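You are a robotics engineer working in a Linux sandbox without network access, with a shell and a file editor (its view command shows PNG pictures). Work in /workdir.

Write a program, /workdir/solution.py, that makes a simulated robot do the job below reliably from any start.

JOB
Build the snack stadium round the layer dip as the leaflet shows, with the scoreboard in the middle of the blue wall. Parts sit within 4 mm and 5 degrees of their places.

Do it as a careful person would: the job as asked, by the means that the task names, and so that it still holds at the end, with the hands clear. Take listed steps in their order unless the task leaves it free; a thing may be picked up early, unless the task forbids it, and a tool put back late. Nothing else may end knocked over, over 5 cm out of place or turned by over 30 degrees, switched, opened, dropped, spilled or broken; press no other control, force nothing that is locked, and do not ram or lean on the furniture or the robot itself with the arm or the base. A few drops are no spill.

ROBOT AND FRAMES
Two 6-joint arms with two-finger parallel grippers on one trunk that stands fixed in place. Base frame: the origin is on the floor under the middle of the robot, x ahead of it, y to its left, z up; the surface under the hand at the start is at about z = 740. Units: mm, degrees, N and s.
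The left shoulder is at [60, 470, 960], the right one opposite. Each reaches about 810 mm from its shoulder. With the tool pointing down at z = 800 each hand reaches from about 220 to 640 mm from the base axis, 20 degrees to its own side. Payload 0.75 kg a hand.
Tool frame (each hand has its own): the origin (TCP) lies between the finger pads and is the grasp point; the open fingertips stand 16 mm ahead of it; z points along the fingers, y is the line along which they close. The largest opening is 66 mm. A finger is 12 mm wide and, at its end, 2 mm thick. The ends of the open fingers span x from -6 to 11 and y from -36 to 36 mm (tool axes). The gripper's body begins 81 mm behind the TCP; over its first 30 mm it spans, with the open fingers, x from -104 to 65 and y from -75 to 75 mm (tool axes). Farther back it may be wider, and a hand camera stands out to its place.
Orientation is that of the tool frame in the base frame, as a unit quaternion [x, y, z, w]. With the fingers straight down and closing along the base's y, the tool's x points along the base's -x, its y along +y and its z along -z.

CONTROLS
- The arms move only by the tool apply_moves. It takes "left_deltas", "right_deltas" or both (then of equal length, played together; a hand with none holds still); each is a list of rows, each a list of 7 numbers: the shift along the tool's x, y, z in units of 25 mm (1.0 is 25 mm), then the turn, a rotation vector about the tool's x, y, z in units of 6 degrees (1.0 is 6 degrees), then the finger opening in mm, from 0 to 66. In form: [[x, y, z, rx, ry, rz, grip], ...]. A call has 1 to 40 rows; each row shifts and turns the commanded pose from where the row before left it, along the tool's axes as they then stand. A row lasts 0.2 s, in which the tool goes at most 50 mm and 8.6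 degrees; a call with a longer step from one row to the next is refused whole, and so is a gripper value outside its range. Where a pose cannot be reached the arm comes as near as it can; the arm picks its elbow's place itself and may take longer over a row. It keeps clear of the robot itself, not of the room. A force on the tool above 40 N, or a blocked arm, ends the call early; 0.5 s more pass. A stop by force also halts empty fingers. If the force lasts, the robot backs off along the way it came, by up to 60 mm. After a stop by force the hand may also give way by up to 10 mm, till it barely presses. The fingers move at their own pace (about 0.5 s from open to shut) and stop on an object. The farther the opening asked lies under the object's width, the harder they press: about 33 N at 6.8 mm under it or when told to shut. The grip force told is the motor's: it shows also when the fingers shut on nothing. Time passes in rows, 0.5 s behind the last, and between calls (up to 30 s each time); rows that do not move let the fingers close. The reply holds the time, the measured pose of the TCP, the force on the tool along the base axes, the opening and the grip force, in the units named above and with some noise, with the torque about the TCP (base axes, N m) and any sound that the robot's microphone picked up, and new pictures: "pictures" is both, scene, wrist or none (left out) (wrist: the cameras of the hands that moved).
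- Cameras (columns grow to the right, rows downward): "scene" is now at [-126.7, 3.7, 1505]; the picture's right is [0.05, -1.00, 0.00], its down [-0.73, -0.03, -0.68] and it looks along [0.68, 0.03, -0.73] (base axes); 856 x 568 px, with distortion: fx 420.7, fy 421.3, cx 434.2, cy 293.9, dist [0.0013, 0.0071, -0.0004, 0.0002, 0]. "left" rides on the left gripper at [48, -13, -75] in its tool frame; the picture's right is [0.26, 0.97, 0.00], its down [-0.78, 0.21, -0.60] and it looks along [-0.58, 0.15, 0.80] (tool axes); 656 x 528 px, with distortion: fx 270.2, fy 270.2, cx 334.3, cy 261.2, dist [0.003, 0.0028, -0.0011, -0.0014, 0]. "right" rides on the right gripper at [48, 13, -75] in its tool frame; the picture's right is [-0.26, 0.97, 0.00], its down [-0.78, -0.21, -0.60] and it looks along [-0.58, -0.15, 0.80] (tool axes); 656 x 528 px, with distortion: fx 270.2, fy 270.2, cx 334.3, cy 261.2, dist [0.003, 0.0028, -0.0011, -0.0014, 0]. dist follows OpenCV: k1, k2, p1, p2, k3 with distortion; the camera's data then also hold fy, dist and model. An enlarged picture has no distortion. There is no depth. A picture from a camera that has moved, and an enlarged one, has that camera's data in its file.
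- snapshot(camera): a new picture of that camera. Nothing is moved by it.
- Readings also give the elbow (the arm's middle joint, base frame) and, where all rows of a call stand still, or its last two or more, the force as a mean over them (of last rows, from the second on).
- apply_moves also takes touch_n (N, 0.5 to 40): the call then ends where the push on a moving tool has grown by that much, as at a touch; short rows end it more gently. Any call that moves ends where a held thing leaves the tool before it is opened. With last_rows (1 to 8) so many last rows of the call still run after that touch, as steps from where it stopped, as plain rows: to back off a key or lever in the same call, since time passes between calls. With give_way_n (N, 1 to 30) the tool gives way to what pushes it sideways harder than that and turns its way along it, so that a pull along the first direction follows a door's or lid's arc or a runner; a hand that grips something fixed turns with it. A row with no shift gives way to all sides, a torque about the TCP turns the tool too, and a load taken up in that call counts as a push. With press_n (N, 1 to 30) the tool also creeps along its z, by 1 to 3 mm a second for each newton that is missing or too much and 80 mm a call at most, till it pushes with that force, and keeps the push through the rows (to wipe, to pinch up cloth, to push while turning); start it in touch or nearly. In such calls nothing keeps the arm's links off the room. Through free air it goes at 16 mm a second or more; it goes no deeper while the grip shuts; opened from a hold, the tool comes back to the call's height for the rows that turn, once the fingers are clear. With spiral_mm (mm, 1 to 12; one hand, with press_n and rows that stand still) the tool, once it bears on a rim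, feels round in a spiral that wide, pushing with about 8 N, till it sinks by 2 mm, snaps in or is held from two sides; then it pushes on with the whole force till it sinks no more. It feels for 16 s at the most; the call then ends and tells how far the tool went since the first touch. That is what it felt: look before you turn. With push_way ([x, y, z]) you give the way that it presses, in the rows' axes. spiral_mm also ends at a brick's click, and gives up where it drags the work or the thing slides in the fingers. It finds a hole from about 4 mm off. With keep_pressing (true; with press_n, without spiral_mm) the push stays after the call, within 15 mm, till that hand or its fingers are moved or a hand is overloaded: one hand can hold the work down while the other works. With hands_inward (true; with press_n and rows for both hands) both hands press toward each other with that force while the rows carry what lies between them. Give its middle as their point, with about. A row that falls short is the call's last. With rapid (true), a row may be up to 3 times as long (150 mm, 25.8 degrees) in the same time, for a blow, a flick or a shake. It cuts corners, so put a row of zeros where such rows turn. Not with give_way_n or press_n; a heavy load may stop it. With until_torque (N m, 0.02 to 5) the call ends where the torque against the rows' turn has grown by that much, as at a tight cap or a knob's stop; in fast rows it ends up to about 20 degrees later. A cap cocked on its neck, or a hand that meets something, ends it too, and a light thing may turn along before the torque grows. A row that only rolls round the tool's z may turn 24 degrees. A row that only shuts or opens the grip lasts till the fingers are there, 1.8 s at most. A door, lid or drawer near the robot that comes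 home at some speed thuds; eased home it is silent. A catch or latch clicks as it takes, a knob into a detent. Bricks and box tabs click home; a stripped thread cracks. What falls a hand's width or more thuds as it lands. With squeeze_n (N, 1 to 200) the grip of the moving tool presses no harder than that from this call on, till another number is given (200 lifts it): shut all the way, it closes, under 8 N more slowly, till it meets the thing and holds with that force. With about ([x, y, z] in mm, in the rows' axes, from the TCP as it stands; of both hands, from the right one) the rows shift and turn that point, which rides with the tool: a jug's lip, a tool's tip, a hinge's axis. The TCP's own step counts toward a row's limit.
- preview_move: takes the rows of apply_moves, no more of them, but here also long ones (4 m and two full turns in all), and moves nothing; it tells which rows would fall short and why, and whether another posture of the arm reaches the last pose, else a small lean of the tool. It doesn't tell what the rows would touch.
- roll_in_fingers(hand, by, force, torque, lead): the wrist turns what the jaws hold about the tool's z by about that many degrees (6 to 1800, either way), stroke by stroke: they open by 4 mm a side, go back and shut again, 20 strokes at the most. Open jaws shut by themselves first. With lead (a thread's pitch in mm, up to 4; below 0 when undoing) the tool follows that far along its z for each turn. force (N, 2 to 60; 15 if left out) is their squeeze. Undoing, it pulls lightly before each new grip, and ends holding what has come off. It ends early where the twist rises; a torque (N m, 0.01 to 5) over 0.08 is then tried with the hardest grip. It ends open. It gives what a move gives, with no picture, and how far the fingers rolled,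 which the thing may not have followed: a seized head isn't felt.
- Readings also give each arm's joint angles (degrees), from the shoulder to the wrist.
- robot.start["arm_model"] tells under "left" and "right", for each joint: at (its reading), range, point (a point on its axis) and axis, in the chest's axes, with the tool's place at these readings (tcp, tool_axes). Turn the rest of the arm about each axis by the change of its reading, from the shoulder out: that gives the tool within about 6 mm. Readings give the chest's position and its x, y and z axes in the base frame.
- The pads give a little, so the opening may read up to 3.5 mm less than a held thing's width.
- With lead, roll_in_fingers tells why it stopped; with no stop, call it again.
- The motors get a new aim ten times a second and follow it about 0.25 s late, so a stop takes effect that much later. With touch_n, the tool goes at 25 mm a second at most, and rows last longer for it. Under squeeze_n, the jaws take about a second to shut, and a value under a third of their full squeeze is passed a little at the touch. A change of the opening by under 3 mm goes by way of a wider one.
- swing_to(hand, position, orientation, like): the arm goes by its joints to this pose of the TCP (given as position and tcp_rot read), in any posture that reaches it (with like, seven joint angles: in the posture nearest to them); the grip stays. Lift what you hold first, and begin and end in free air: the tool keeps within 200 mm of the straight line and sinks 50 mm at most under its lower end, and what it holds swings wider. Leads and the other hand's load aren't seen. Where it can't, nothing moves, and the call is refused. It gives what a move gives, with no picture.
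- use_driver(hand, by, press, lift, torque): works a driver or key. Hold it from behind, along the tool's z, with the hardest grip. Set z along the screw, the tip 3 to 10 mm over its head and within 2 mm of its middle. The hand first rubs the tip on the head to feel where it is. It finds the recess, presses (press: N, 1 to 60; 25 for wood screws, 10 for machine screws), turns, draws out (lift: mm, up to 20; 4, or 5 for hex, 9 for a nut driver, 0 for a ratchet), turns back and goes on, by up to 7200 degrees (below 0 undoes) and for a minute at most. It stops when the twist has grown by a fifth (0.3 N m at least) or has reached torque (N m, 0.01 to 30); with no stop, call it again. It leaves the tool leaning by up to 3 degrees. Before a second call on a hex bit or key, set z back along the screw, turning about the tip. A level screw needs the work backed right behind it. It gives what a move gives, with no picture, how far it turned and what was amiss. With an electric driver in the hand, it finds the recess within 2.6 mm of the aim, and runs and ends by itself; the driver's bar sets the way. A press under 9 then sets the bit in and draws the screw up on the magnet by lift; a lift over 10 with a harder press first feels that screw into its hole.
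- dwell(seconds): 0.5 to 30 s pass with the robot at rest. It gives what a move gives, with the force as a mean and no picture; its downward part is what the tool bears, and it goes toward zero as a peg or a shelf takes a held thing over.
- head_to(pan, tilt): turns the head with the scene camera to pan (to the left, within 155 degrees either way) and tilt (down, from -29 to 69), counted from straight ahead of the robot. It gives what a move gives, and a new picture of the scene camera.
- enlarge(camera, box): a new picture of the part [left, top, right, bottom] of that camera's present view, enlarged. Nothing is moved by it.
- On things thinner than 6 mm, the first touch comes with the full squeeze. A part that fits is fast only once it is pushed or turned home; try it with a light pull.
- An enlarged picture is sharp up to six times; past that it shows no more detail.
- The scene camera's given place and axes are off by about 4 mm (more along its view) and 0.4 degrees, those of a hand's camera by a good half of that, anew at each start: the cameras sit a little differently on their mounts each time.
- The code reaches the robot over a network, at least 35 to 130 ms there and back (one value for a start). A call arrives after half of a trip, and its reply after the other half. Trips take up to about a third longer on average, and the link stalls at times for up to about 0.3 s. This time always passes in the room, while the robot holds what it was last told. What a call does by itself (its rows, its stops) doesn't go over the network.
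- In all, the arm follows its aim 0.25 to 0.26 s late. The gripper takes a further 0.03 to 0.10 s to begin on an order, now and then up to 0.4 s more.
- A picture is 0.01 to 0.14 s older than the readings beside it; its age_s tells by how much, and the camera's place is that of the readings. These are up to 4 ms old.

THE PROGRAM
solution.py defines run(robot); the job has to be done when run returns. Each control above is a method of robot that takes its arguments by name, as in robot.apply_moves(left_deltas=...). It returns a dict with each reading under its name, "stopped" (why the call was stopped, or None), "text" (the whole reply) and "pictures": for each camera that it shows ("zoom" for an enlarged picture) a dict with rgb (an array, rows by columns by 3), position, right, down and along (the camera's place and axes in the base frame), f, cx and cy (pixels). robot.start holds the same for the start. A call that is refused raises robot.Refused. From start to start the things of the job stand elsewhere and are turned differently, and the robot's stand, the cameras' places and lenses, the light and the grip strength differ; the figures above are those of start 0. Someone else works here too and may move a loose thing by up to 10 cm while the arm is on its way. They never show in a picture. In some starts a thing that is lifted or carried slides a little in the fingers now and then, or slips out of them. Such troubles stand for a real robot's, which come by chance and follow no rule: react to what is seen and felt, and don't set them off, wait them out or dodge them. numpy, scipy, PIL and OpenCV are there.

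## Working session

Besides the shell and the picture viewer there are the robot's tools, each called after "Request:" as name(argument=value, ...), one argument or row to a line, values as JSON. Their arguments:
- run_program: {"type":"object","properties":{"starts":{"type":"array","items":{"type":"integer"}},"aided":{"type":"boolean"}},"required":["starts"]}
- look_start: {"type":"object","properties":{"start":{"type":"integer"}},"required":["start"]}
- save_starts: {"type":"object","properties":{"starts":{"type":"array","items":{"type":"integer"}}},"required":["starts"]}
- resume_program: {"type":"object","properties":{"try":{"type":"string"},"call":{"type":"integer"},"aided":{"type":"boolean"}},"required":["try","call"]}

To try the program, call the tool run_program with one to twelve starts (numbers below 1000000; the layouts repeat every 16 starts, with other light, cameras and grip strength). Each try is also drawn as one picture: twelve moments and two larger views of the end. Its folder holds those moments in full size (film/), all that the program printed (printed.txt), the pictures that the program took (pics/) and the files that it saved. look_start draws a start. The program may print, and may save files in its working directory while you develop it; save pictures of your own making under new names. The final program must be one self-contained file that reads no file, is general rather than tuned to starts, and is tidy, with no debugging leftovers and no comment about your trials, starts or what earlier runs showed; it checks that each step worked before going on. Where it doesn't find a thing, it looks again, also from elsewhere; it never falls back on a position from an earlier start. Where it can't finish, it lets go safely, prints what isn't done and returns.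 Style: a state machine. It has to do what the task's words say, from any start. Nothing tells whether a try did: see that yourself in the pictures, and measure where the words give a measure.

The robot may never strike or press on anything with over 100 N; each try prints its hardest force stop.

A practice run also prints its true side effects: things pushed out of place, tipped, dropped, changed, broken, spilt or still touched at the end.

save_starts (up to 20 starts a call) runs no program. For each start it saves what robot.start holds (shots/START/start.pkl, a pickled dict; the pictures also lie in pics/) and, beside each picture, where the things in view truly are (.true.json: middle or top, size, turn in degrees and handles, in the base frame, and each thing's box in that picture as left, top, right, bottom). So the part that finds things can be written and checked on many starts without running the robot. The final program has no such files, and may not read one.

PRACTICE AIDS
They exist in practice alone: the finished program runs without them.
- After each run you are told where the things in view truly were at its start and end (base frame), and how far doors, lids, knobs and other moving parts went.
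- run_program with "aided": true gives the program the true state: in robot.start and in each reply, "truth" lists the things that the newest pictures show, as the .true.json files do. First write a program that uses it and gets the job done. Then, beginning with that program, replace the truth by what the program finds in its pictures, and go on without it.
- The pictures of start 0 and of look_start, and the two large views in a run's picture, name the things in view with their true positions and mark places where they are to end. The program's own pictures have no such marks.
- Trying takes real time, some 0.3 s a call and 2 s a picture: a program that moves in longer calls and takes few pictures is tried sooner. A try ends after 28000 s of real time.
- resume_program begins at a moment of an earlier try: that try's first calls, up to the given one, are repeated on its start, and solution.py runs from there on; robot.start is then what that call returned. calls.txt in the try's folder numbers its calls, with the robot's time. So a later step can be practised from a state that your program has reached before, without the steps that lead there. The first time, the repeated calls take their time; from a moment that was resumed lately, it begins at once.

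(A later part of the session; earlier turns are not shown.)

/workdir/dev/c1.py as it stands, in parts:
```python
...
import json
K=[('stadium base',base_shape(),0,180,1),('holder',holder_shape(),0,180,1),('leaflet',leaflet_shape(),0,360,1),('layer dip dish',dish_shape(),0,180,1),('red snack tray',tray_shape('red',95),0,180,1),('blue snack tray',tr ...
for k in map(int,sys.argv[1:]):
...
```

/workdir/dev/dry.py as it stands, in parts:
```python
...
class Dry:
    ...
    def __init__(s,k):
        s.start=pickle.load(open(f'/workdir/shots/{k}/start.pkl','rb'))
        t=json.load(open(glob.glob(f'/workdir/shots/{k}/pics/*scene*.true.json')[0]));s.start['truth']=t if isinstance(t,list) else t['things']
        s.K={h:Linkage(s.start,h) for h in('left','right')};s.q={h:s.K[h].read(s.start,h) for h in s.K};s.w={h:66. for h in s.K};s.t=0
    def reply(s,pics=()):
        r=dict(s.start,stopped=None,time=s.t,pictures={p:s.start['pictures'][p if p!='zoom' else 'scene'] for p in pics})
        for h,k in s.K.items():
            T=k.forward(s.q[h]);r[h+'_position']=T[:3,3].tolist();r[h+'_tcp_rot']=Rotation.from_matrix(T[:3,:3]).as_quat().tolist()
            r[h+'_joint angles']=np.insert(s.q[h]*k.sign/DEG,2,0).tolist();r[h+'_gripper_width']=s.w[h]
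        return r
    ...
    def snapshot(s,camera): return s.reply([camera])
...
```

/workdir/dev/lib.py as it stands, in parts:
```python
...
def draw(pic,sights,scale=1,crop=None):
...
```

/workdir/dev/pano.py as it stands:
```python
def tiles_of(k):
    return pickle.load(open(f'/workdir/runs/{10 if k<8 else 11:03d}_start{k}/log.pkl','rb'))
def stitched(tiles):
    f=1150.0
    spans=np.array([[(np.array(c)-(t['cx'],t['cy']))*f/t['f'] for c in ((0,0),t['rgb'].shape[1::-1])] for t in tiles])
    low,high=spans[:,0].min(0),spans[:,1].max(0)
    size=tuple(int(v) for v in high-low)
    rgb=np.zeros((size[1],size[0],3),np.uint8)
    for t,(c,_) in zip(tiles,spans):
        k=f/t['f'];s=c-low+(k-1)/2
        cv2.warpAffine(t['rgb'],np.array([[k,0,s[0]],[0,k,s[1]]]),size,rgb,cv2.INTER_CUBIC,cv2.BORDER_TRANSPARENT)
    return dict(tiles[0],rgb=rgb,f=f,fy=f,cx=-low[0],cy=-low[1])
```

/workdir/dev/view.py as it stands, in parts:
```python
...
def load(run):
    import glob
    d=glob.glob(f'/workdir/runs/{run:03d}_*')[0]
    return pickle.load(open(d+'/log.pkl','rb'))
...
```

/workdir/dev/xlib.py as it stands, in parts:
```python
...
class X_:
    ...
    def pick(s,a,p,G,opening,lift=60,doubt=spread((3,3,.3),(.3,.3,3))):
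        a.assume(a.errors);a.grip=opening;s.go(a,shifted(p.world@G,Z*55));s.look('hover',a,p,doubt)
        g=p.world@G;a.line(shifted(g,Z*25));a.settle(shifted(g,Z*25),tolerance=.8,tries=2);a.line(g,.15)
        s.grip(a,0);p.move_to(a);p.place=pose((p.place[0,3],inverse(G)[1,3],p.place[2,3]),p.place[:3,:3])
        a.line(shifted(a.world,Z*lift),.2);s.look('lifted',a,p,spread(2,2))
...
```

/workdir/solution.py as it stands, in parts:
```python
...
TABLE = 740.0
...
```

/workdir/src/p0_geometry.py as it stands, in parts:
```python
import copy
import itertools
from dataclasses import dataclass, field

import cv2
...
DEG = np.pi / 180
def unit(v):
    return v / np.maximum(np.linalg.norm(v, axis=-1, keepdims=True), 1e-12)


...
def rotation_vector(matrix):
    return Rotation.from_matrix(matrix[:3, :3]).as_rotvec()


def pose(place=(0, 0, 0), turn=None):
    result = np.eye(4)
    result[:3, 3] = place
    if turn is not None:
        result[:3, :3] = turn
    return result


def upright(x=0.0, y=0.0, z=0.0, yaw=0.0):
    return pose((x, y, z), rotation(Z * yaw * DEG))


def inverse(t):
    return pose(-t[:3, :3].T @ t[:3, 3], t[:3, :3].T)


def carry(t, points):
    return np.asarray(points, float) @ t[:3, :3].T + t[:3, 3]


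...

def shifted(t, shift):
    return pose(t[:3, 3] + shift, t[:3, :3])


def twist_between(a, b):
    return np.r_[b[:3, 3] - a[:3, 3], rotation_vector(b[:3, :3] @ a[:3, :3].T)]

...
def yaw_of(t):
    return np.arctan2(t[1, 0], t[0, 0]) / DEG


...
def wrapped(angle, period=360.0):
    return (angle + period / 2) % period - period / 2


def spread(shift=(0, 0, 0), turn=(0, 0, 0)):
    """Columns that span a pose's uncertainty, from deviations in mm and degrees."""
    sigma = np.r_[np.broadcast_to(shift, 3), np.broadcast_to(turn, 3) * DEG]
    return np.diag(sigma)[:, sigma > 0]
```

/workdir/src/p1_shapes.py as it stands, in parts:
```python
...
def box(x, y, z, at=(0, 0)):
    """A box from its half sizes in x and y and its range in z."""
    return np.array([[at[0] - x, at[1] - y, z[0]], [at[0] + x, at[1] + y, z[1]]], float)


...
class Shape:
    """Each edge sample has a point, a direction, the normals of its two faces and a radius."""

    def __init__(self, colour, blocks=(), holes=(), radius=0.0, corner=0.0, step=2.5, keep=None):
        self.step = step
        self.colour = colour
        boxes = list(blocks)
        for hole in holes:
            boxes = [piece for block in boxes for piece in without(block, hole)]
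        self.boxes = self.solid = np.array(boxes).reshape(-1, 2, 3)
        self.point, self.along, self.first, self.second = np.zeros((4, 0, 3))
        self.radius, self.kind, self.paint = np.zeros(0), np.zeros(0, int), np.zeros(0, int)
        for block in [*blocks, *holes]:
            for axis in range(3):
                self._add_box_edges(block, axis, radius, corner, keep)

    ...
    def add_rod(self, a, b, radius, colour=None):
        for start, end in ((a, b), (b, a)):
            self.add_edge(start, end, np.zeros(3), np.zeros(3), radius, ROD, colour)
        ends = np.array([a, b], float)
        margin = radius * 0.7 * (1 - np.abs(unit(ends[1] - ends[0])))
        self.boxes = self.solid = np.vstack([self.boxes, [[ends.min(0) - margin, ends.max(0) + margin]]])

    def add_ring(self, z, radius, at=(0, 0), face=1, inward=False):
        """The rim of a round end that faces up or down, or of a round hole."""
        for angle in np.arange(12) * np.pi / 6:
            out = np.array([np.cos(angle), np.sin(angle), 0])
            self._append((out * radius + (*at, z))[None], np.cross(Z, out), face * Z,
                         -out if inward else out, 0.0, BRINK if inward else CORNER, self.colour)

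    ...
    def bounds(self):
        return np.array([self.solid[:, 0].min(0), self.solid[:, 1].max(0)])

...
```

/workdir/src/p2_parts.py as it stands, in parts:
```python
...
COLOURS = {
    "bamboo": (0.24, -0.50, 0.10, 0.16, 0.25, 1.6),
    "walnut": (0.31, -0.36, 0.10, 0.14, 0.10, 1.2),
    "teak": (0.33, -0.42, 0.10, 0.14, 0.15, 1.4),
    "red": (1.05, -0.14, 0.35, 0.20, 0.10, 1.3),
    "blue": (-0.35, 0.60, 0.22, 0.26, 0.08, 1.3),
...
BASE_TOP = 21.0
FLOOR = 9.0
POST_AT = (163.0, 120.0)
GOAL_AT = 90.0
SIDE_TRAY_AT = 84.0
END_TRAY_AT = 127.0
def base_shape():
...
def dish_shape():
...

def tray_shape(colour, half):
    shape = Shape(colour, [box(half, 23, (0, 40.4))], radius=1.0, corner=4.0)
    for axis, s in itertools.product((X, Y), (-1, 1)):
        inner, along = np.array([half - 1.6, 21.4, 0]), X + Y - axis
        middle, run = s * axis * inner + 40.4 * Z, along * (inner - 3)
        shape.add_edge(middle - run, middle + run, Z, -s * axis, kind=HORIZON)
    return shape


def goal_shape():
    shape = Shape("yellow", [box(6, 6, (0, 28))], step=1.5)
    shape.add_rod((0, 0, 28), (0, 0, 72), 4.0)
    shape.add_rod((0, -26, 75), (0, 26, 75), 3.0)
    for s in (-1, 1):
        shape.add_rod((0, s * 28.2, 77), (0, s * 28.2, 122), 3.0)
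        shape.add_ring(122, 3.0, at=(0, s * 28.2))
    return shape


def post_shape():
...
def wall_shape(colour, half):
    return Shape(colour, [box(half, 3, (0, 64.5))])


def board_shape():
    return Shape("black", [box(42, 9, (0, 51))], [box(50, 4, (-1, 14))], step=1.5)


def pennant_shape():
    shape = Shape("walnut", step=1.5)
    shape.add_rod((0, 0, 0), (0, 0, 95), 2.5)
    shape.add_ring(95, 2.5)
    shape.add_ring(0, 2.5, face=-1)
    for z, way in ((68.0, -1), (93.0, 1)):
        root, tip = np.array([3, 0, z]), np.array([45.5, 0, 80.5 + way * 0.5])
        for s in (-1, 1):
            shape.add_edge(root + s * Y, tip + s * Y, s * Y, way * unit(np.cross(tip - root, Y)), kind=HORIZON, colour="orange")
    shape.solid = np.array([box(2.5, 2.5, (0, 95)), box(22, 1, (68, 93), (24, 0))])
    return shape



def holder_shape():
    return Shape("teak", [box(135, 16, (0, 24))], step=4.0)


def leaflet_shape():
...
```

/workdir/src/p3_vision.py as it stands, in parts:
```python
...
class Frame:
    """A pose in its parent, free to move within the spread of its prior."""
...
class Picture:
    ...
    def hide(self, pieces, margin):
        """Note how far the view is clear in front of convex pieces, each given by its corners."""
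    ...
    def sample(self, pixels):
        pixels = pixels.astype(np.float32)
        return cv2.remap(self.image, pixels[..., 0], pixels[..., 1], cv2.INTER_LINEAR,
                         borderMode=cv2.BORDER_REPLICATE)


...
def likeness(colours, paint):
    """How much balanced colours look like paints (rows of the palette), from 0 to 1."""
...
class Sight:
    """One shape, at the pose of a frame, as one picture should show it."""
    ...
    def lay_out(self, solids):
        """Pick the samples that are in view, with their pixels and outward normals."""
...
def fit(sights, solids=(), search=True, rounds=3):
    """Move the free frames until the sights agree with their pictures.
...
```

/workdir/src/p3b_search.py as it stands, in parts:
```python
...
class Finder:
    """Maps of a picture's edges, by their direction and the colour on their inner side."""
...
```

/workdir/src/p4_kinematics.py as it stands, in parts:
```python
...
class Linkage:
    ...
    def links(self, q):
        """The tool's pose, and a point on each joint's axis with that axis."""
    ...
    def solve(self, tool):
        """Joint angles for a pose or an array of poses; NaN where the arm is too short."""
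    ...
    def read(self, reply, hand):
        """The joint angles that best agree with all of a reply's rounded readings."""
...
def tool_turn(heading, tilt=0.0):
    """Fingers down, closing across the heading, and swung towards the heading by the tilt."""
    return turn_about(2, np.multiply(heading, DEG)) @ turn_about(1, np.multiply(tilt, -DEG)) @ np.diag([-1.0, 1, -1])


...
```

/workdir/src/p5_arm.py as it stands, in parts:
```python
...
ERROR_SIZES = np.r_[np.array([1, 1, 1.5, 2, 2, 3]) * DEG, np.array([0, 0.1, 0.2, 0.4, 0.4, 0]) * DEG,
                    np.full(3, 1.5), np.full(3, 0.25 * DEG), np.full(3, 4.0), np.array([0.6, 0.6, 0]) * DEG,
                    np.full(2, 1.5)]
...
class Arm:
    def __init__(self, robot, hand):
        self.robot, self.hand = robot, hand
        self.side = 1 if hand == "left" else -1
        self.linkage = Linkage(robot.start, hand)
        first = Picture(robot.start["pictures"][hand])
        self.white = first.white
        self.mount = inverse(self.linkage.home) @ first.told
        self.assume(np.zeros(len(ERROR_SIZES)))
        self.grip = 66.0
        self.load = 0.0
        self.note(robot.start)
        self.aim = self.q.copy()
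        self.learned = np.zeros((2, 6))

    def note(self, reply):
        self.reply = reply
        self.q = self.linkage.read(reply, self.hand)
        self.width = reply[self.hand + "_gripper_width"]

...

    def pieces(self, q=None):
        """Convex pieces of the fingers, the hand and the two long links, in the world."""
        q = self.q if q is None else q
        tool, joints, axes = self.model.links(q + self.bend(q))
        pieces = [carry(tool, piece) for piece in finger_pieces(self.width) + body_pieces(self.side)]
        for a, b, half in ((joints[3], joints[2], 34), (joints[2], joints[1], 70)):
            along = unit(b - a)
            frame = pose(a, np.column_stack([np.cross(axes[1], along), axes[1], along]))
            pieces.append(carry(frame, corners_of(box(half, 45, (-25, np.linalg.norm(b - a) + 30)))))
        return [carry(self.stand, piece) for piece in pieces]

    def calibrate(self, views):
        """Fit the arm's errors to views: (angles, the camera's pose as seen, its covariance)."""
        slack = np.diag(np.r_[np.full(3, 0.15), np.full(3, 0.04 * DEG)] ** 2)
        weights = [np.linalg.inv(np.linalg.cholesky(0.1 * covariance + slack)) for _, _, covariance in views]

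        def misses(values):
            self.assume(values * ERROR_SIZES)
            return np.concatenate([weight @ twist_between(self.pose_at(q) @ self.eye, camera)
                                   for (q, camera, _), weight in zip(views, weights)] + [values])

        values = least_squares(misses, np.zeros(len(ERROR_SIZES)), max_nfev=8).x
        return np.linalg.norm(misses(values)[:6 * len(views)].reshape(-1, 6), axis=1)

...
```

```bash
cd /workdir; python3 - <<'EOF'
import re
s=open('src/p0_geometry.py').read()
s=s.replace('''import copy
import itertools
from dataclasses import dataclass, field
''','''"""Builds the snack stadium with two arms, guided by the head and hand cameras."""

import copy
import heapq
import itertools
from dataclasses import dataclass, field, replace
from enum import Enum, auto
''')
s=s.replace('''def shifted(t, shift):
    return pose(t[:3, 3] + shift, t[:3, :3])
''','''def shifted(t, shift):
    """A pose moved by a shift, or an array of poses for an array of shifts."""
    result = np.broadcast_to(t, np.shape(shift)[:-1] + (4, 4)).copy()
    result[..., :3, 3] += shift
    return result
''')
s=s.replace('''    return Rotation.from_matrix(matrix[:3, :3]).as_rotvec()
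''','''    skew = np.array([matrix[2, 1] - matrix[1, 2], matrix[0, 2] - matrix[2, 0], matrix[1, 0] - matrix[0, 1]]) / 2
    cosine = (np.trace(matrix[:3, :3]) - 1) / 2
    if cosine < -0.9:
        return Rotation.from_matrix(matrix[:3, :3]).as_rotvec()
    return unit(skew) * np.arctan2(np.linalg.norm(skew), cosine)
''')
open('src/p0_geometry.py','w').write(s)
s=open('src/p2_parts.py').read()
s=s.replace('''    return Shape("teak", [box(135, 16, (0, 24))], step=4.0)
''','''    shape = Shape("teak", [box(135, 16, (0, 24))], step=4.0)
    shape.solid = np.array([box(135, 4.5, (0, 24), (0, s * 11.5)) for s in (-1, 1)])
    return shape
''')
s=s.replace('''def tray_shape(colour, half):
    shape = Shape(colour, [box(half, 23, (0, 40.4))], radius=1.0, corner=4.0)
''','''def tray_shape(colour, half, filling=None):
    shape = Shape(colour, [box(half, 23, (0, 40.4))], radius=1.0, corner=4.0)
    shape.badge = filling and ((0, 0, 41), filling)
''')
s=s.replace('''    shape.solid = np.array([box(2.5, 2.5, (0, 95)), box(22, 1, (68, 93), (24, 0))])
''','''    shape.solid = np.array([box(2.5, 2.5, (0, 95))]
                           + [box(7, 1, (68 + 4 * k, 93 - 4 * k), (9.5 + 14 * k, 0)) for k in range(3)])
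    shape.badge = ((16, 0, 80.5), "orange")
''')
s=s.replace('''    shape.add_ring(122, 3.0, at=(0, s * 28.2))
''','''    shape.add_ring(122, 3.0, at=(0, s * 28.2))
''')
open('src/p2_parts.py','w').write(s)
s=open('src/p1_shapes.py').read()
s=s.replace('''        self.colour = colour
        boxes''','''        self.colour = colour
        self.badge = None
        boxes''')
s=s.replace('''    """Each edge sample has a point, a direction, the normals of its two faces and a radius."""''','''    """Each edge sample has a point, a direction, the normals of its two faces and a radius.

    A badge is a point with a colour that tells the shape from others like it."""''')
s=s.replace('''        margin = radius * 0.7 * (1 - np.abs(unit(ends[1] - ends[0])))
        self.boxes = self.solid = np.vstack([self.boxes, [[ends.min(0) - margin, ends.max(0) + margin]]])
''','''        margin = radius * (1 - np.abs(unit(ends[1] - ends[0])))
        self.boxes = np.vstack([self.boxes, [[ends.min(0) - 0.7 * margin, ends.max(0) + 0.7 * margin]]])
        self.solid = np.vstack([self.solid, [[ends.min(0) - margin, ends.max(0) + margin]]])
''')
open('src/p1_shapes.py','w').write(s)
EOF
cat > src/p4b_gripper.py <<'EOF'
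# ---------------------------------------------------------------------------
# The gripper's outline, in the tool's frame, and gaps between boxes
# ---------------------------------------------------------------------------

WIDEST = 66.0
FAR = 25.0

# Sections through a finger: z, its range in x, and its range in y outside the pad.
FINGER = np.array([[-80, -23, 21, 4, 40], [-65, -24, 23, 4, 33], [-57, -27, 29, 3.5, 30], [-50, -25, 28, 3, 28],
                   [-40, -20, 21, 2.5, 24], [-10, -11, 13.5, 0.5, 12], [16.5, -3, 7, 0, 2.5]])
FINGER_CUTS = [-80, -57, -40, -28, -18, -10, -3, 4, 11, 16.5]


def corners_of(block):
    return np.array(list(itertools.product(*np.transpose(block))), float)


def finger_pieces(width):
    """Convex pieces of both fingers, each as the eight corners of a warped box."""
    return [np.array([(x, side * (width / 2 + y), z) for z, *spans in pair for x in spans[:2] for y in spans[2:]])
            for side in (-1, 1) for pair in zip(FINGER, FINGER[1:])]


def finger_boxes(width):
    back, front, inner, outer = (np.interp(FINGER_CUTS, FINGER[:, 0], column) for column in FINGER.T[1:])
    boxes = np.stack([np.column_stack([pick(x[:-1], x[1:]), pick(y[:-1], y[1:]) + width / 2, z]) for pick, x, y, z in
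                      ((np.minimum, back, inner, FINGER_CUTS[:-1]), (np.maximum, front, outer, FINGER_CUTS[1:]))], 1)
    return np.vstack([boxes, np.sort(boxes * (1, -1, 1), 1)])


def body_boxes(side=None):
    """The rail, the neck, the bulky mount and the hand camera, of one hand or of either."""
    camera = (-26, 26) if side is None else sorted((-side, -side * 26))
    return np.array([[(-37, -77, -103), (29, 77, -74)], [(-38, -28, -215), (24, 28, -103)],
                     [(-113, -25, -143), (-38, 25, -95)], [(29, camera[0], -94), (63, camera[1], -71)]], float)


def hand_boxes(width, side=None):
    return np.vstack([finger_boxes(width), body_boxes(side)])


def lowest(boxes, places):
    """The height of the lowest corner of some boxes, for each of their poses."""
    up = places[..., 2, :3]
    return places[..., 2, 3] + (up @ boxes.mean(1).T - np.abs(up) @ np.ptp(boxes, axis=1).T / 2).min(-1)


class Solids:
    """Things to keep clear of, given as pairs of boxes and their pose."""

    def __init__(self, items):
        self.items = list(items)
        self.half = np.vstack([np.ptp(boxes, axis=1) / 2 for boxes, _ in self.items])
        self.axes = np.vstack([np.tile(place[:3, :3], (len(boxes), 1, 1)) for boxes, place in self.items])
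        middle = np.vstack([carry(place, boxes.mean(1)) for boxes, place in self.items])
        self.middle = np.einsum("ki,kij->kj", middle, self.axes)
        self.into = self.axes.transpose(1, 0, 2).reshape(3, -1)

    def gap(self, boxes, places):
        """The least gap to some boxes for each of their poses, up to FAR; negative where they overlap."""
        places = np.reshape(places, (-1, 4, 4))
        half = np.ptp(boxes, axis=1) / 2
        middles = boxes.mean(1) @ places[:, :3, :3].transpose(0, 2, 1) + places[:, None, :3, 3]
        offsets = (middles @ self.into).reshape(*middles.shape[:2], -1, 3) - self.middle
        outside = np.maximum(np.abs(offsets) - self.half, 0)
        reach = (np.linalg.norm(half, axis=1)[:, None] + FAR) ** 2
        which, mine, theirs = np.nonzero(np.einsum("mnkj,mnkj->mnk", outside, outside) < reach)
        t, a, b = offsets[which, mine, theirs], self.half[theirs], half[mine]
        turn = self.axes[theirs].transpose(0, 2, 1) @ places[which, :3, :3]
        size, one, two = np.abs(turn), [1, 2, 0], [2, 0, 1]
        their_faces = np.abs(t) - a - np.einsum("nij,nj->ni", size, b)
        my_faces = np.abs(np.einsum("ni,nij->nj", t, turn)) - b - np.einsum("ni,nij->nj", a, size)
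        edges = (np.abs(t[:, two, None] * turn[:, one] - t[:, one, None] * turn[:, two])
                 - a[:, one, None] * size[:, two] - a[:, two, None] * size[:, one]
                 - b[:, None, one] * size[:, :, two] - b[:, None, two] * size[:, :, one])
        edges = np.where(size < 0.999, edges / np.sqrt(np.maximum(1 - size ** 2, 1e-6)), -np.inf)
        result = np.full(len(places), FAR)
        np.minimum.at(result, which, np.hstack([their_faces, my_faces, edges.reshape(-1, 9)]).max(1))
        return result


EOF
cat > src/p5b_kit.py <<'EOF'
# ---------------------------------------------------------------------------
# The kit: kinds of parts, how to hold them, and the seats that the leaflet shows
# ---------------------------------------------------------------------------

@dataclass(eq=False)
class Grasp:
    """The tool's pose on a part, and how poorly it holds the part and guides it into a seat."""
    tool: np.ndarray
    width: float
    holding: float
    guiding: float


@dataclass(eq=False)
class Kind:
    name: str
    shape: Shape
    period: float
    count: int = 1
    grasps: list = field(default_factory=list)
    foot: float = 0.0
    mass: float = 0.03
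    level: bool = False
    round: bool = False
    lying: list = field(default_factory=list)

    def add_grasps(self, spots, headings, tilts, width, best_tilt=25.0):
        """Spots are a point, its cost for holding and its cost for guiding."""
        own = Solids([(self.shape.solid, np.eye(4))])
        for (point, holding, guiding), heading, tilt in itertools.product(spots, headings, tilts):
            tool = pose(point, tool_turn(heading, tilt))
            if own.gap(finger_boxes(width + 3), tool)[0] > 1 and own.gap(body_boxes(), tool)[0] > 5:
                blind = max(0.0, best_tilt - 10 - tilt) / 10
                self.grasps.append(Grasp(tool, width, holding + (tilt / 70) ** 2,
                                         guiding + blind + ((tilt - best_tilt) / 35) ** 2))
        return self


@dataclass(eq=False)
class Seat:
    """A place on the base or on other seats' parts, with the depth and the play of its socket."""
    name: str
    kind: Kind
    place: np.ndarray
    depth: float
    play: float
    hosts: tuple = ()
    part: object = None
    tries: int = 0

    def goal(self, base):
        """Where the part belongs, given how the base and the hosts stand."""
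        goal = base.world @ self.place
        if not self.hosts or any(host.part is None for host in self.hosts):
            return goal
        level = self.place[2, 3] + self.depth
        tops = [carry(inverse(goal) @ host.part.world, Z * (level - host.place[2, 3])) for host in self.hosts]
        x, y, _ = np.mean(tops, 0)
        if len(tops) == 2:
            dx, dy, _ = tops[1] - tops[0]
            return goal @ upright(x, y, 0, np.arctan(dy / dx) / DEG)
        if self.kind.round:
            return goal @ upright(x, y)
        return goal @ upright(0, y, 0, wrapped(yaw_of(inverse(goal) @ self.hosts[0].part.world), 180))


def make_kinds():
    flat, tilts, steep = (0, 180), range(-40, 61, 10), range(-60, 81, 10)
    kinds = [Kind("base", base_shape(), 180), Kind("leaflet", leaflet_shape(), 360), Kind("holder", holder_shape(), 180)]
    kinds.append(Kind("dip dish", dish_shape(), 180, mass=0.3, level=True).add_grasps(
        [((s * 72.5, 0, z), cost, 0) for s in (-1, 1) for z, cost in ((54, 0), (60, 1.5))], (90, 270), tilts, 5, 10))
    for colour, half, filling in (("red", 95, None), ("blue", 95, None), ("black", 50, "green"), ("white", 50, "orange")):
        spots = [((x, 0, z), (x / 35) ** 2 + cost, 0) for x in np.arange(-60, 61, 15) if abs(x) < half - 18
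                 for z, cost in ((33, 0), (39, 0.7))]
        kinds.append(Kind(colour + " tray", tray_shape(colour, half, filling), 180, mass=half / 800, level=True)
                     .add_grasps(spots, flat, tilts, 46, 10))
    kinds.append(Kind("corner post", post_shape(), 90, 4).add_grasps(
        [((0, 0, 36), 0, 0.3), ((0, 0, 46), 0, 0), ((0, 0, 60), 0.2, 0.8), ((0, 0, 74), 0.4, 2)], range(0, 360, 90), steep, 26))
    spots = [((0, 0, 70), 0, 0), ((0, 0, 48), 0.8, 0.3)]
    spots += [((0, s * 27, z), cost, 4) for s in (-1, 1) for z, cost in ((79, 0.8), (106, 2))]
    kinds.append(Kind("goal post", goal_shape(), 180, 2, foot=5).add_grasps(spots, (90, 270), steep, 8))
    kinds.append(Kind("pennant", pennant_shape(), 360, 2, foot=4, round=True)
                 .add_grasps([((0, 0, 38), 0.3, 5), ((0, 0, 52), 0, 0)], range(0, 360, 30), range(-40, 81, 10), 5)
                 .add_grasps([((2, 0, 82), 0, 2)], flat, steep, 5))
    for colour, half, count in (("white", 112, 2), ("blue", 155, 1), ("red", 155, 1)):
        spots = [((x, 0, 50), (x / 75) ** 2, (x / 45) ** 2) for x in np.arange(-120, 121, 20) if abs(x) < half - 20]
        kinds.append(Kind(colour + " wall", wall_shape(colour, half), 180, count, foot=6, mass=half / 2000)
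                     .add_grasps(spots, flat, tilts, 6, 10))
    kinds.append(Kind("scoreboard", board_shape(), 360).add_grasps(
        [((x, 0, z), (x / 35) ** 2 + cost, (x / 25) ** 2) for x in (-30, -15, 0, 15, 30) for z, cost in ((34, 0), (44, 0.5))],
        flat, steep, 18))
    return {kind.name: kind for kind in kinds}


def make_seats(kinds):
    """The seats in the leaflet's order; the base's x points to the right and its y away."""
    def seat(name, kind, x, y, z=FLOOR, yaw=0.0, depth=BASE_TOP - FLOOR, play=1.0, hosts=()):
        return Seat(name, kinds[kind], upright(x, y, z, yaw), depth, play, hosts)

    sides, ends = {-1: "left", 1: "right"}, {1: "far", -1: "near"}
    seats = [seat("dip dish", "dip dish", 0, 0),
             seat("blue tray", "blue tray", 0, SIDE_TRAY_AT), seat("red tray", "red tray", 0, -SIDE_TRAY_AT),
             seat("white tray", "white tray", -END_TRAY_AT, 0, yaw=90),
             seat("black tray", "black tray", END_TRAY_AT, 0, yaw=90)]
    seats += [seat(f"{side} goal post", "goal post", s * GOAL_AT, 0, play=0.6) for s, side in sides.items()]
    posts = {(s, t): seat(f"{end} {side} corner post", "corner post", s * POST_AT[0], t * POST_AT[1], play=0.6)
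             for t, end in ends.items() for s, side in sides.items()}
    slot = dict(z=BASE_TOP, depth=FLOOR + 84 - BASE_TOP)
    walls = [seat(f"{colour} wall", f"{colour} wall", 0, t * POST_AT[1], hosts=(posts[-1, t], posts[1, t]), **slot)
             for t, colour in ((1, "blue"), (-1, "red"))]
    walls += [seat(f"{side} white wall", "white wall", s * POST_AT[0], 0, yaw=90, hosts=(posts[s, -1], posts[s, 1]), **slot)
              for s, side in sides.items()]
    board = seat("scoreboard", "scoreboard", 0, POST_AT[1], BASE_TOP + 64.5 - 14, depth=14, hosts=(walls[0],))
    pennants = [seat(f"{side} pennant", "pennant", s * POST_AT[0], POST_AT[1], FLOOR + 79 - 20, 90 + 90 * s, 20, 0.4,
                     (posts[s, 1],)) for s, side in sides.items()]
    return [*seats, *posts.values(), *walls, board, *pennants]


EOF
python3 - <<'EOF'
s=open('/workdir/src/p5_arm.py').read()
s=s.replace('np.full(3, 1.5), np.full(3, 0.25 * DEG), np.full(3, 4.0), np.array([0.6, 0.6, 0]) * DEG','np.full(3, 1.5), np.full(3, 0.25 * DEG), (7.0, 7.0, 4.0), np.array([0.6, 0.6, 0]) * DEG')
a=s.index('    def pieces(self');b=s.index('    def calibrate')
s=s[:a]+'''    def link_solids(self, q):
        """The forearm and the upper arm, each as a box and its pose."""
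        _, joints, axes = self.model.links(q + self.errors[:6])
        solids = []
        for a, b, half in ((joints[3], joints[2], 34), (joints[2], joints[1], 70)):
            along = unit(b - a)
            frame = pose(a, np.column_stack([np.cross(axes[1], along), axes[1], along]))
            solids.append((box(half, 45, (-25, np.linalg.norm(b - a) + 30))[None], self.stand @ frame))
        return solids

    def solids(self):
        return [(hand_boxes(self.width, self.side), self.world), *self.link_solids(self.q)]

    def finger_pieces(self):
        return [carry(self.world, piece) for piece in finger_pieces(self.width)]

    def pieces(self):
        """Convex pieces of the fingers, the hand and the two long links, in the world."""
        solids = [(body_boxes(self.side), self.world), *self.link_solids(self.q)]
        return self.finger_pieces() + [carry(place, corners_of(block)) for boxes, place in solids for block in boxes]

    def strain(self, tools):
        """How awkward poses are for the arm: 0 for easy ones, infinite for those it cannot take."""
        q = (self.model.solve(inverse(self.stand) @ tools) - self.errors[:6]) / DEG
        wrist = tools[..., :2, 3] - self.linkage.hand * tools[..., :2, 2] - self.linkage.shoulder[:2]
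        bend = q[..., 2] - 90 + self.linkage.kink / DEG
        needs = np.array([(42 - bend) / 27, (35 - q[..., 4]) / 23, (q[..., 4] - 108) / 14, (np.abs(q[..., 3]) - 80) / 55,
                          (np.abs(q[..., 5]) - 145) / 24, (230 - np.linalg.norm(wrist, axis=-1)) / 70,
                          (np.abs(q[..., 1] + 17) - 75) / 8])
        return np.where((needs < 1).all(0), 4 * (np.maximum(needs, 0) ** 3).sum(0), np.inf)

'''+s[b:]
s=s.replace('''        self.width = reply[self.hand + "_gripper_width"]''','''        self.width = reply[self.hand + "_gripper_width"]''')
s=s.replace('''        self.aim = self.q.copy()
        self.learned''','''        self.aim = self.q.copy()
        self.parked = self.linkage.solve(pose((330, 640 * self.side, 1100), tool_turn(0)))
        self.learned''')
open('/workdir/src/p5_arm.py','w').write(s)
EOF
cat > src/p6_world.py <<'EOF'
# ---------------------------------------------------------------------------
# What is believed about the things on the table, and how looks correct it
# ---------------------------------------------------------------------------

HAND_DOUBT = spread(1.0, 0.2)
STANDING_DOUBT = spread((3, 3, 0.4), (0.3, 0.3, 3))
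PANORAMA_FOCAL = 1150.0
FOUND = 0.58


class Part:
    """A thing with its pose on the table, on another part or in a hand; no pose while it is lost."""

    def __init__(self, kind):
        self.kind, self.shape, self.name = kind, kind.shape, kind.name
        self.place = self.on = None

    @property
    def world(self):
        return self.place if self.on is None else self.on.world @ self.place

    def move_to(self, on):
        world, self.on = self.world, on
        self.place = world if on is None else inverse(on.world) @ world

    @property
    def corners(self):
        return carry(self.world, self.shape.corners)

    @property
    def middle(self):
        return carry(self.world, self.shape.bounds.mean(0))


@dataclass
class Seen:
    """The share of a part's edges in view that the pictures bear out, and their number."""
    share: float
    count: int


def stitched(tiles):
    """One picture from enlarged tiles of the same view."""
    spans = np.array([[(np.array(corner) - (tile["cx"], tile["cy"])) * PANORAMA_FOCAL / tile["f"]
                       for corner in ((0, 0), np.shape(tile["rgb"])[1::-1])] for tile in tiles])
    low = spans[:, 0].min(0)
    size = tuple(int(v) for v in spans[:, 1].max(0) - low)
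    rgb = np.zeros((size[1], size[0], 3), np.uint8)
    for tile, (corner, _) in zip(tiles, spans):
        scale = PANORAMA_FOCAL / tile["f"]
        warp = np.column_stack([np.eye(2) * scale, corner - low + (scale - 1) / 2])
        cv2.warpAffine(np.asarray(tile["rgb"]), warp, size, rgb, cv2.INTER_CUBIC, cv2.BORDER_TRANSPARENT)
    return dict(tiles[0], rgb=rgb, f=PANORAMA_FOCAL, fy=PANORAMA_FOCAL, cx=-low[0], cy=-low[1])


class World:
    def __init__(self, robot):
        self.robot = robot
        self.arms = [Arm(robot, "left"), Arm(robot, "right")]
        self.kinds = make_kinds()
        self.seats = make_seats(self.kinds)
        self.parts = [Part(kind) for kind in self.kinds.values() for _ in range(kind.count)]
        self.base = self.parts[0]
        self.overview = None
        self.sights = []

    @property
    def known(self):
        return [part for part in self.parts if part.place is not None]

    @property
    def lost(self):
        return [part for part in self.parts if part.place is None]

    def other(self, arm):
        return self.arms[arm is self.arms[0]]

    def note(self, reply):
        for arm in self.arms:
            arm.note(reply)
        return reply["pictures"]

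    # Pictures

    def aim_head(self):
        self.overview = Picture(self.note(self.robot.head_to(pan=0, tilt=50))["scene"])

    def enlarged(self, low, high):
        return self.note(self.robot.enlarge(camera="scene", box=np.rint([*low, *high]).astype(int).tolist()))["zoom"]

    def from_head(self, data):
        picture = Picture(data, self.overview.white)
        picture.camera = Frame(self.overview.camera.world)
        picture.hide([piece for arm in self.arms for piece in arm.pieces()], picture.focal[0] / 500)
        return picture

    def scene_picture(self, points, margin=14):
        """The head camera's picture, enlarged round some points."""
        size, pixels = self.overview.size, self.overview.pixels(points)
        half = size * np.clip((np.ptp(pixels, axis=0) / 2 + margin) / size, 1 / 12, 0.5).max()
        middle = np.clip((pixels.min(0) + pixels.max(0)) / 2, half, size - half)
        return self.from_head(self.enlarged(middle - half, middle + half))

    def panorama(self):
        """The whole table, sharply, from the head camera."""
        room = np.column_stack([TABLE_AREA, (TABLE, TABLE)])
        pixels = self.overview.pixels(np.vstack([corners_of(room), (room[1, 0], 0, TABLE + 280)]))
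        low, high = np.maximum(pixels.min(0), 0), np.minimum(pixels.max(0), self.overview.size)
        size = np.ceil(self.overview.size * self.overview.focal[0] / PANORAMA_FOCAL)
        counts = np.ceil((high - low) / (size - 6)).astype(int)
        corners = itertools.product(*(np.linspace(a, b, n) for a, b, n in zip(low, high - size, counts)))
        return self.from_head(stitched([self.enlarged(corner, corner + size) for corner in corners]))

    def hand_picture(self, arm):
        picture = Picture(self.note(self.robot.snapshot(camera=arm.hand))[arm.hand], arm.white)
        picture.camera, picture.arm = Frame(arm.world @ arm.eye), arm
        picture.hide(arm.finger_pieces(), 3)
        picture.hide(self.other(arm).pieces(), 5)
        return picture

    # Correcting and finding

    def look(self, pictures, doubts, anchors=(), rounds=3):
        """Correct the parts and hands that are in doubt; the anchors are trusted."""
        frames = {None: None}

        def frame_of(thing):
            if thing not in frames:
                place, on = (thing.world, None) if thing in self.arms else (thing.place, thing.on)
                frames[thing] = Frame(place, doubts.get(thing), frame_of(on))
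            return frames[thing]

        for picture in pictures:
            if picture.arm is not None:
                picture.camera = Frame(picture.arm.eye, None, frame_of(picture.arm))
        shown = [part for part in dict.fromkeys([*doubts, *anchors]) if part not in self.arms]
        self.sights = [Sight(picture, part.shape, frame_of(part)) for part in shown for picture in pictures]
        fit(self.sights, [(part.shape, frame_of(part)) for part in self.known], rounds=rounds)
        for thing in doubts:
            if thing in self.arms:
                thing.stand = frame_of(thing).world @ inverse(thing.world) @ thing.stand
            else:
                thing.place = frame_of(thing).local
        result = {}
        for part in shown:
            own = [sight for sight in self.sights if sight.frame is frames[part]]
            count = sum(sight.count for sight in own)
            result[part] = Seen(sum(sight.agreement * sight.count for sight in own) / max(count, 1), count)
        return result

    def merit(self, picture, part, doubt):
        """Fit a part from where it is supposed to be, and rate the outcome."""
        seen = self.look([picture], {part: doubt})[part]
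        whole = Sight(picture, part.shape, Frame(part.world))
        whole.lay_out([])
        merit = seen.share * min(1.0, (2 * seen.count / max(whole.count, 40)) ** 0.5)
        if part.shape.badge:
            point, colour = part.shape.badge
            patch = picture.pixels(carry(part.world, point)) + np.mgrid[-4:5, -4:5].T
            merit *= 0.6 + 0.4 * min(1.0, 4 * likeness(picture.sample(patch), np.array(COLOURS[colour])).mean())
        return merit

    def overlaps(self, part):
        others = [(other.shape.solid, other.world) for other in self.known if other is not part and other.on is not part]
        return bool(others) and Solids(others).gap(part.shape.solid, part.world)[0] < -3

    def search(self, finder, kind, rests, doubt):
        """Give the lost parts of a kind the best poses that a picture offers."""
        guesses = [place for rest, period in rests
                   for _, place in finder.guesses(kind.shape, rest, min(period, 360), 4 + 2 * kind.count)]
        for part in [part for part in self.lost if part.kind is kind]:
            rated = [(FOUND, None)]
            for part.place in guesses:
                if not self.overlaps(part) or kind.lying:
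                    merit = self.merit(finder.picture, part, doubt)
                    rated += [] if self.overlaps(part) else [(merit, part.place)]
            part.merit, part.place = max(rated, key=lambda entry: entry[0])

    def find_base(self, finder):
        self.search(finder, self.base.kind, [(np.eye(4), 180)], spread((4, 4, 0), (0, 0, 2)))
        if self.base.place is not None and abs(wrapped(yaw_of(self.base.place) + 90)) > 90:
            self.base.place = self.base.place @ upright(yaw=180)

    def level_head(self, picture):
        """Correct the head camera's pose so that the base lies flat on the table."""
        picture.camera = Frame(picture.told, spread(4, 0.4))
        self.look([picture], {self.base: spread((10, 10, 0), (0, 0, 1))}, rounds=4)
        picture.camera = self.overview.camera = Frame(picture.camera.world)

    def find_lost(self, finder):
        for kind in dict.fromkeys(part.kind for part in self.lost):
            period = 180 if kind.name == "scoreboard" else kind.period
            self.search(finder, kind, [(upright(z=kind.foot), period)], STANDING_DOUBT)


EOF
cd dev; cat > c2.py <<'EOF'
from lib import *
exec(open('pano.py').read().split('def stitched')[0])
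class Still:
    def __init__(s,d): s.d=d;s.start=d['start'];s.i=0
    def head_to(s,**k): return s.d['head']
    def enlarge(s,**k): s.i+=1;return dict(s.d['head'],pictures={'zoom':s.d['tiles'][(s.i-1)%6]})
def surveyed(k):
    d=tiles_of(k);W=World(Still(d));W.aim_head();p=W.from_head(stitched(d['tiles']));F=Finder(p)
    W.find_base(F);W.level_head(p);W.find_lost(F);return W,p
if __name__=='__main__':
  for k in map(int,sys.argv[1:]):
    t=time.time();W,p=surveyed(k)
    T=json.load(open(glob.glob(f'/workdir/shots/{k}/pics/*scene*.true.json')[0]));T=T['things'] if isinstance(T,dict) else T
    b=[t for t in T if t['name']=='stadium base'][0];fix=upright(*b['centre'][:2],740,b['yaw'])@inverse(W.base.world);out=[]
    for q in W.parts:
        if q.place is None: out.append(q.name+':LOST');continue
        c=carry(fix,q.middle);m=[np.linalg.norm(c[:2]-t['centre'][:2]) for t in T if set(q.name.split())<=set(t['name'].split())]
        out.append(f"{q.name.replace(' ','')[:7]}:{q.merit:.2f}"+(f'/{min(m):.0f}' if m else ''))
    print(k,round(time.time()-t),*out)
    pickle.dump([q.place for q in W.parts],open(f'/workdir/dev/places{k}.pkl','wb'))
    S=[Sight(p,q.shape,Frame(q.world)) for q in W.known]
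    fit(S,[(s.shape,s.frame) for s in S]);cv2.imwrite(f'/workdir/v/pano{k}.jpg',draw(p,S)[...,::-1])
EOF
export OMP_NUM_THREADS=1; (python3 c2.py 0 1 2 3 4 5 6 7 > o1 2>&1 & python3 c2.py 8 9 10 11 12 13 14 15 > o2 2>&1; wait); cat o1 o2
```

```text
0 35 base:0.97/0 leaflet:0.85 holder:0.73 dipdish:0.88/0 redtray:0.84/2 bluetra:0.69/2 blacktr:0.70/2 whitetr:0.85/1 cornerp:0.95/1 cornerp:0.92/1 cornerp:0.90/1 cornerp:0.87/1 goalpos:0.84/4 goalpos:0.84/99 pennant:0.79/249 pennant:0.76/50 whitewa:0.82/1 whitewa:0.82/2 bluewal:0.83/1 redwall:0.89/1 scorebo:0.94
Traceback (most recent call last):
  File "/workdir/dev/c2.py", line 12, in <module>
    t=time.time();W,p=surveyed(k)
                      ~~~~~~~~^^^
  File "/workdir/dev/c2.py", line 9, in surveyed
    W.find_base(F);W.level_head(p);W.find_lost(F);return W,p
                   ~~~~~~~~~~~~^^^
  File "/workdir/src/p6_world.py", line 187, in level_head
    self.look([picture], {self.base: spread((10, 10, 0), (0, 0, 1))}, rounds=4)
    ~~~~~~~~~^^^^^^^^^^^^^^^^^^^^^^^^^^^^^^^^^^^^^^^^^^^^^^^^^^^^^^^^^^^^^^^^^^
  File "/workdir/src/p6_world.py", line 138, in look
    fit(self.sights, [(part.shape, frame_of(part)) for part in self.known], rounds=rounds)
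    ~~~^^^^^^^^^^^^^^^^^^^^^^^^^^^^^^^^^^^^^^^^^^^^^^^^^^^^^^^^^^^^^^^^^^^^^^^^^^^^^^^^^^^
  File "/workdir/src/p3_vision.py", line 230, in fit
    sight.lay_out([(s.boxes, f.world) for s, f in solids if f is not sight.frame])
    ~~~~~~~~~~~~~^^^^^^^^^^^^^^^^^^^^^^^^^^^^^^^^^^^^^^^^^^^^^^^^^^^^^^^^^^^^^^^^^
  File "/workdir/src/p3_vision.py", line 152, in lay_out
    shape, picture, place = self.shape, self.picture, self.frame.world
                                                      ^^^^^^^^^^^^^^^^
  File "/workdir/src/p3_vision.py", line 20, in world
    return self.local if self.parent is None else self.parent.world @ self.local
           ^^^^^^^^^^
  File "/workdir/src/p3_vision.py", line 16, in local
    return nudged(self.prior, self.freedom @ self.value)
  File "/workdir/src/p0_geometry.py", line 60, in nudged
    return pose(t[:3, 3] + twist[:3], rotation(twist[3:]) @ t[:3, :3])
                ~^^^^^^^
TypeError: 'NoneType' object is not subscriptable
8 35 base:0.74/0 leaflet:0.83 holder:0.88 dipdish:0.92/1 redtray:0.83/2 bluetra:0.71/2 blacktr:0.73/2 whitetr:0.71/1 cornerp:0.96/1 cornerp:0.91/0 cornerp:0.91/1 cornerp:0.89/1 goalpos:0.91/99 goal post:LOST pennant:0.86/2 pennant:0.78/49 whitewa:0.83/1 whitewa:0.82/1 bluewal:0.84/1 redwall:0.98/1 scorebo:0.96
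9 36 base:0.86/0 leaflet:0.84 holder:0.80 dipdish:0.83/1 redtray:0.81/2 bluetra:0.67/2 blacktr:0.71/2 whitetr:0.81/2 cornerp:0.96/1 cornerp:0.95/1 cornerp:0.86/2 cornerp:0.85/3 goalpos:0.84/4 goalpos:0.83/100 pennant:0.75/50 pennant:0.71/24 whitewa:0.81/2 whitewa:0.80/2 bluewal:0.97/2 redwall:0.98/2 scorebo:0.95
Traceback (most recent call last):
  File "/workdir/dev/c2.py", line 12, in <module>
    t=time.time();W,p=surveyed(k)
                      ~~~~~~~~^^^
  File "/workdir/dev/c2.py", line 9, in surveyed
    W.find_base(F);W.level_head(p);W.find_lost(F);return W,p
                   ~~~~~~~~~~~~^^^
  File "/workdir/src/p6_world.py", line 187, in level_head
    self.look([picture], {self.base: spread((10, 10, 0), (0, 0, 1))}, rounds=4)
    ~~~~~~~~~^^^^^^^^^^^^^^^^^^^^^^^^^^^^^^^^^^^^^^^^^^^^^^^^^^^^^^^^^^^^^^^^^^
  File "/workdir/src/p6_world.py", line 138, in look
    fit(self.sights, [(part.shape, frame_of(part)) for part in self.known], rounds=rounds)
    ~~~^^^^^^^^^^^^^^^^^^^^^^^^^^^^^^^^^^^^^^^^^^^^^^^^^^^^^^^^^^^^^^^^^^^^^^^^^^^^^^^^^^^
  File "/workdir/src/p3_vision.py", line 230, in fit
    sight.lay_out([(s.boxes, f.world) for s, f in solids if f is not sight.frame])
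    ~~~~~~~~~~~~~^^^^^^^^^^^^^^^^^^^^^^^^^^^^^^^^^^^^^^^^^^^^^^^^^^^^^^^^^^^^^^^^^
  File "/workdir/src/p3_vision.py", line 152, in lay_out
    shape, picture, place = self.shape, self.picture, self.frame.world
                                                      ^^^^^^^^^^^^^^^^
  File "/workdir/src/p3_vision.py", line 20, in world
    return self.local if self.parent is None else self.parent.world @ self.local
           ^^^^^^^^^^
  File "/workdir/src/p3_vision.py", line 16, in local
    return nudged(self.prior, self.freedom @ self.value)
  File "/workdir/src/p0_geometry.py", line 60, in nudged
    return pose(t[:3, 3] + twist[:3], rotation(twist[3:]) @ t[:3, :3])
                ~^^^^^^^
TypeError: 'NoneType' object is not subscriptable
```

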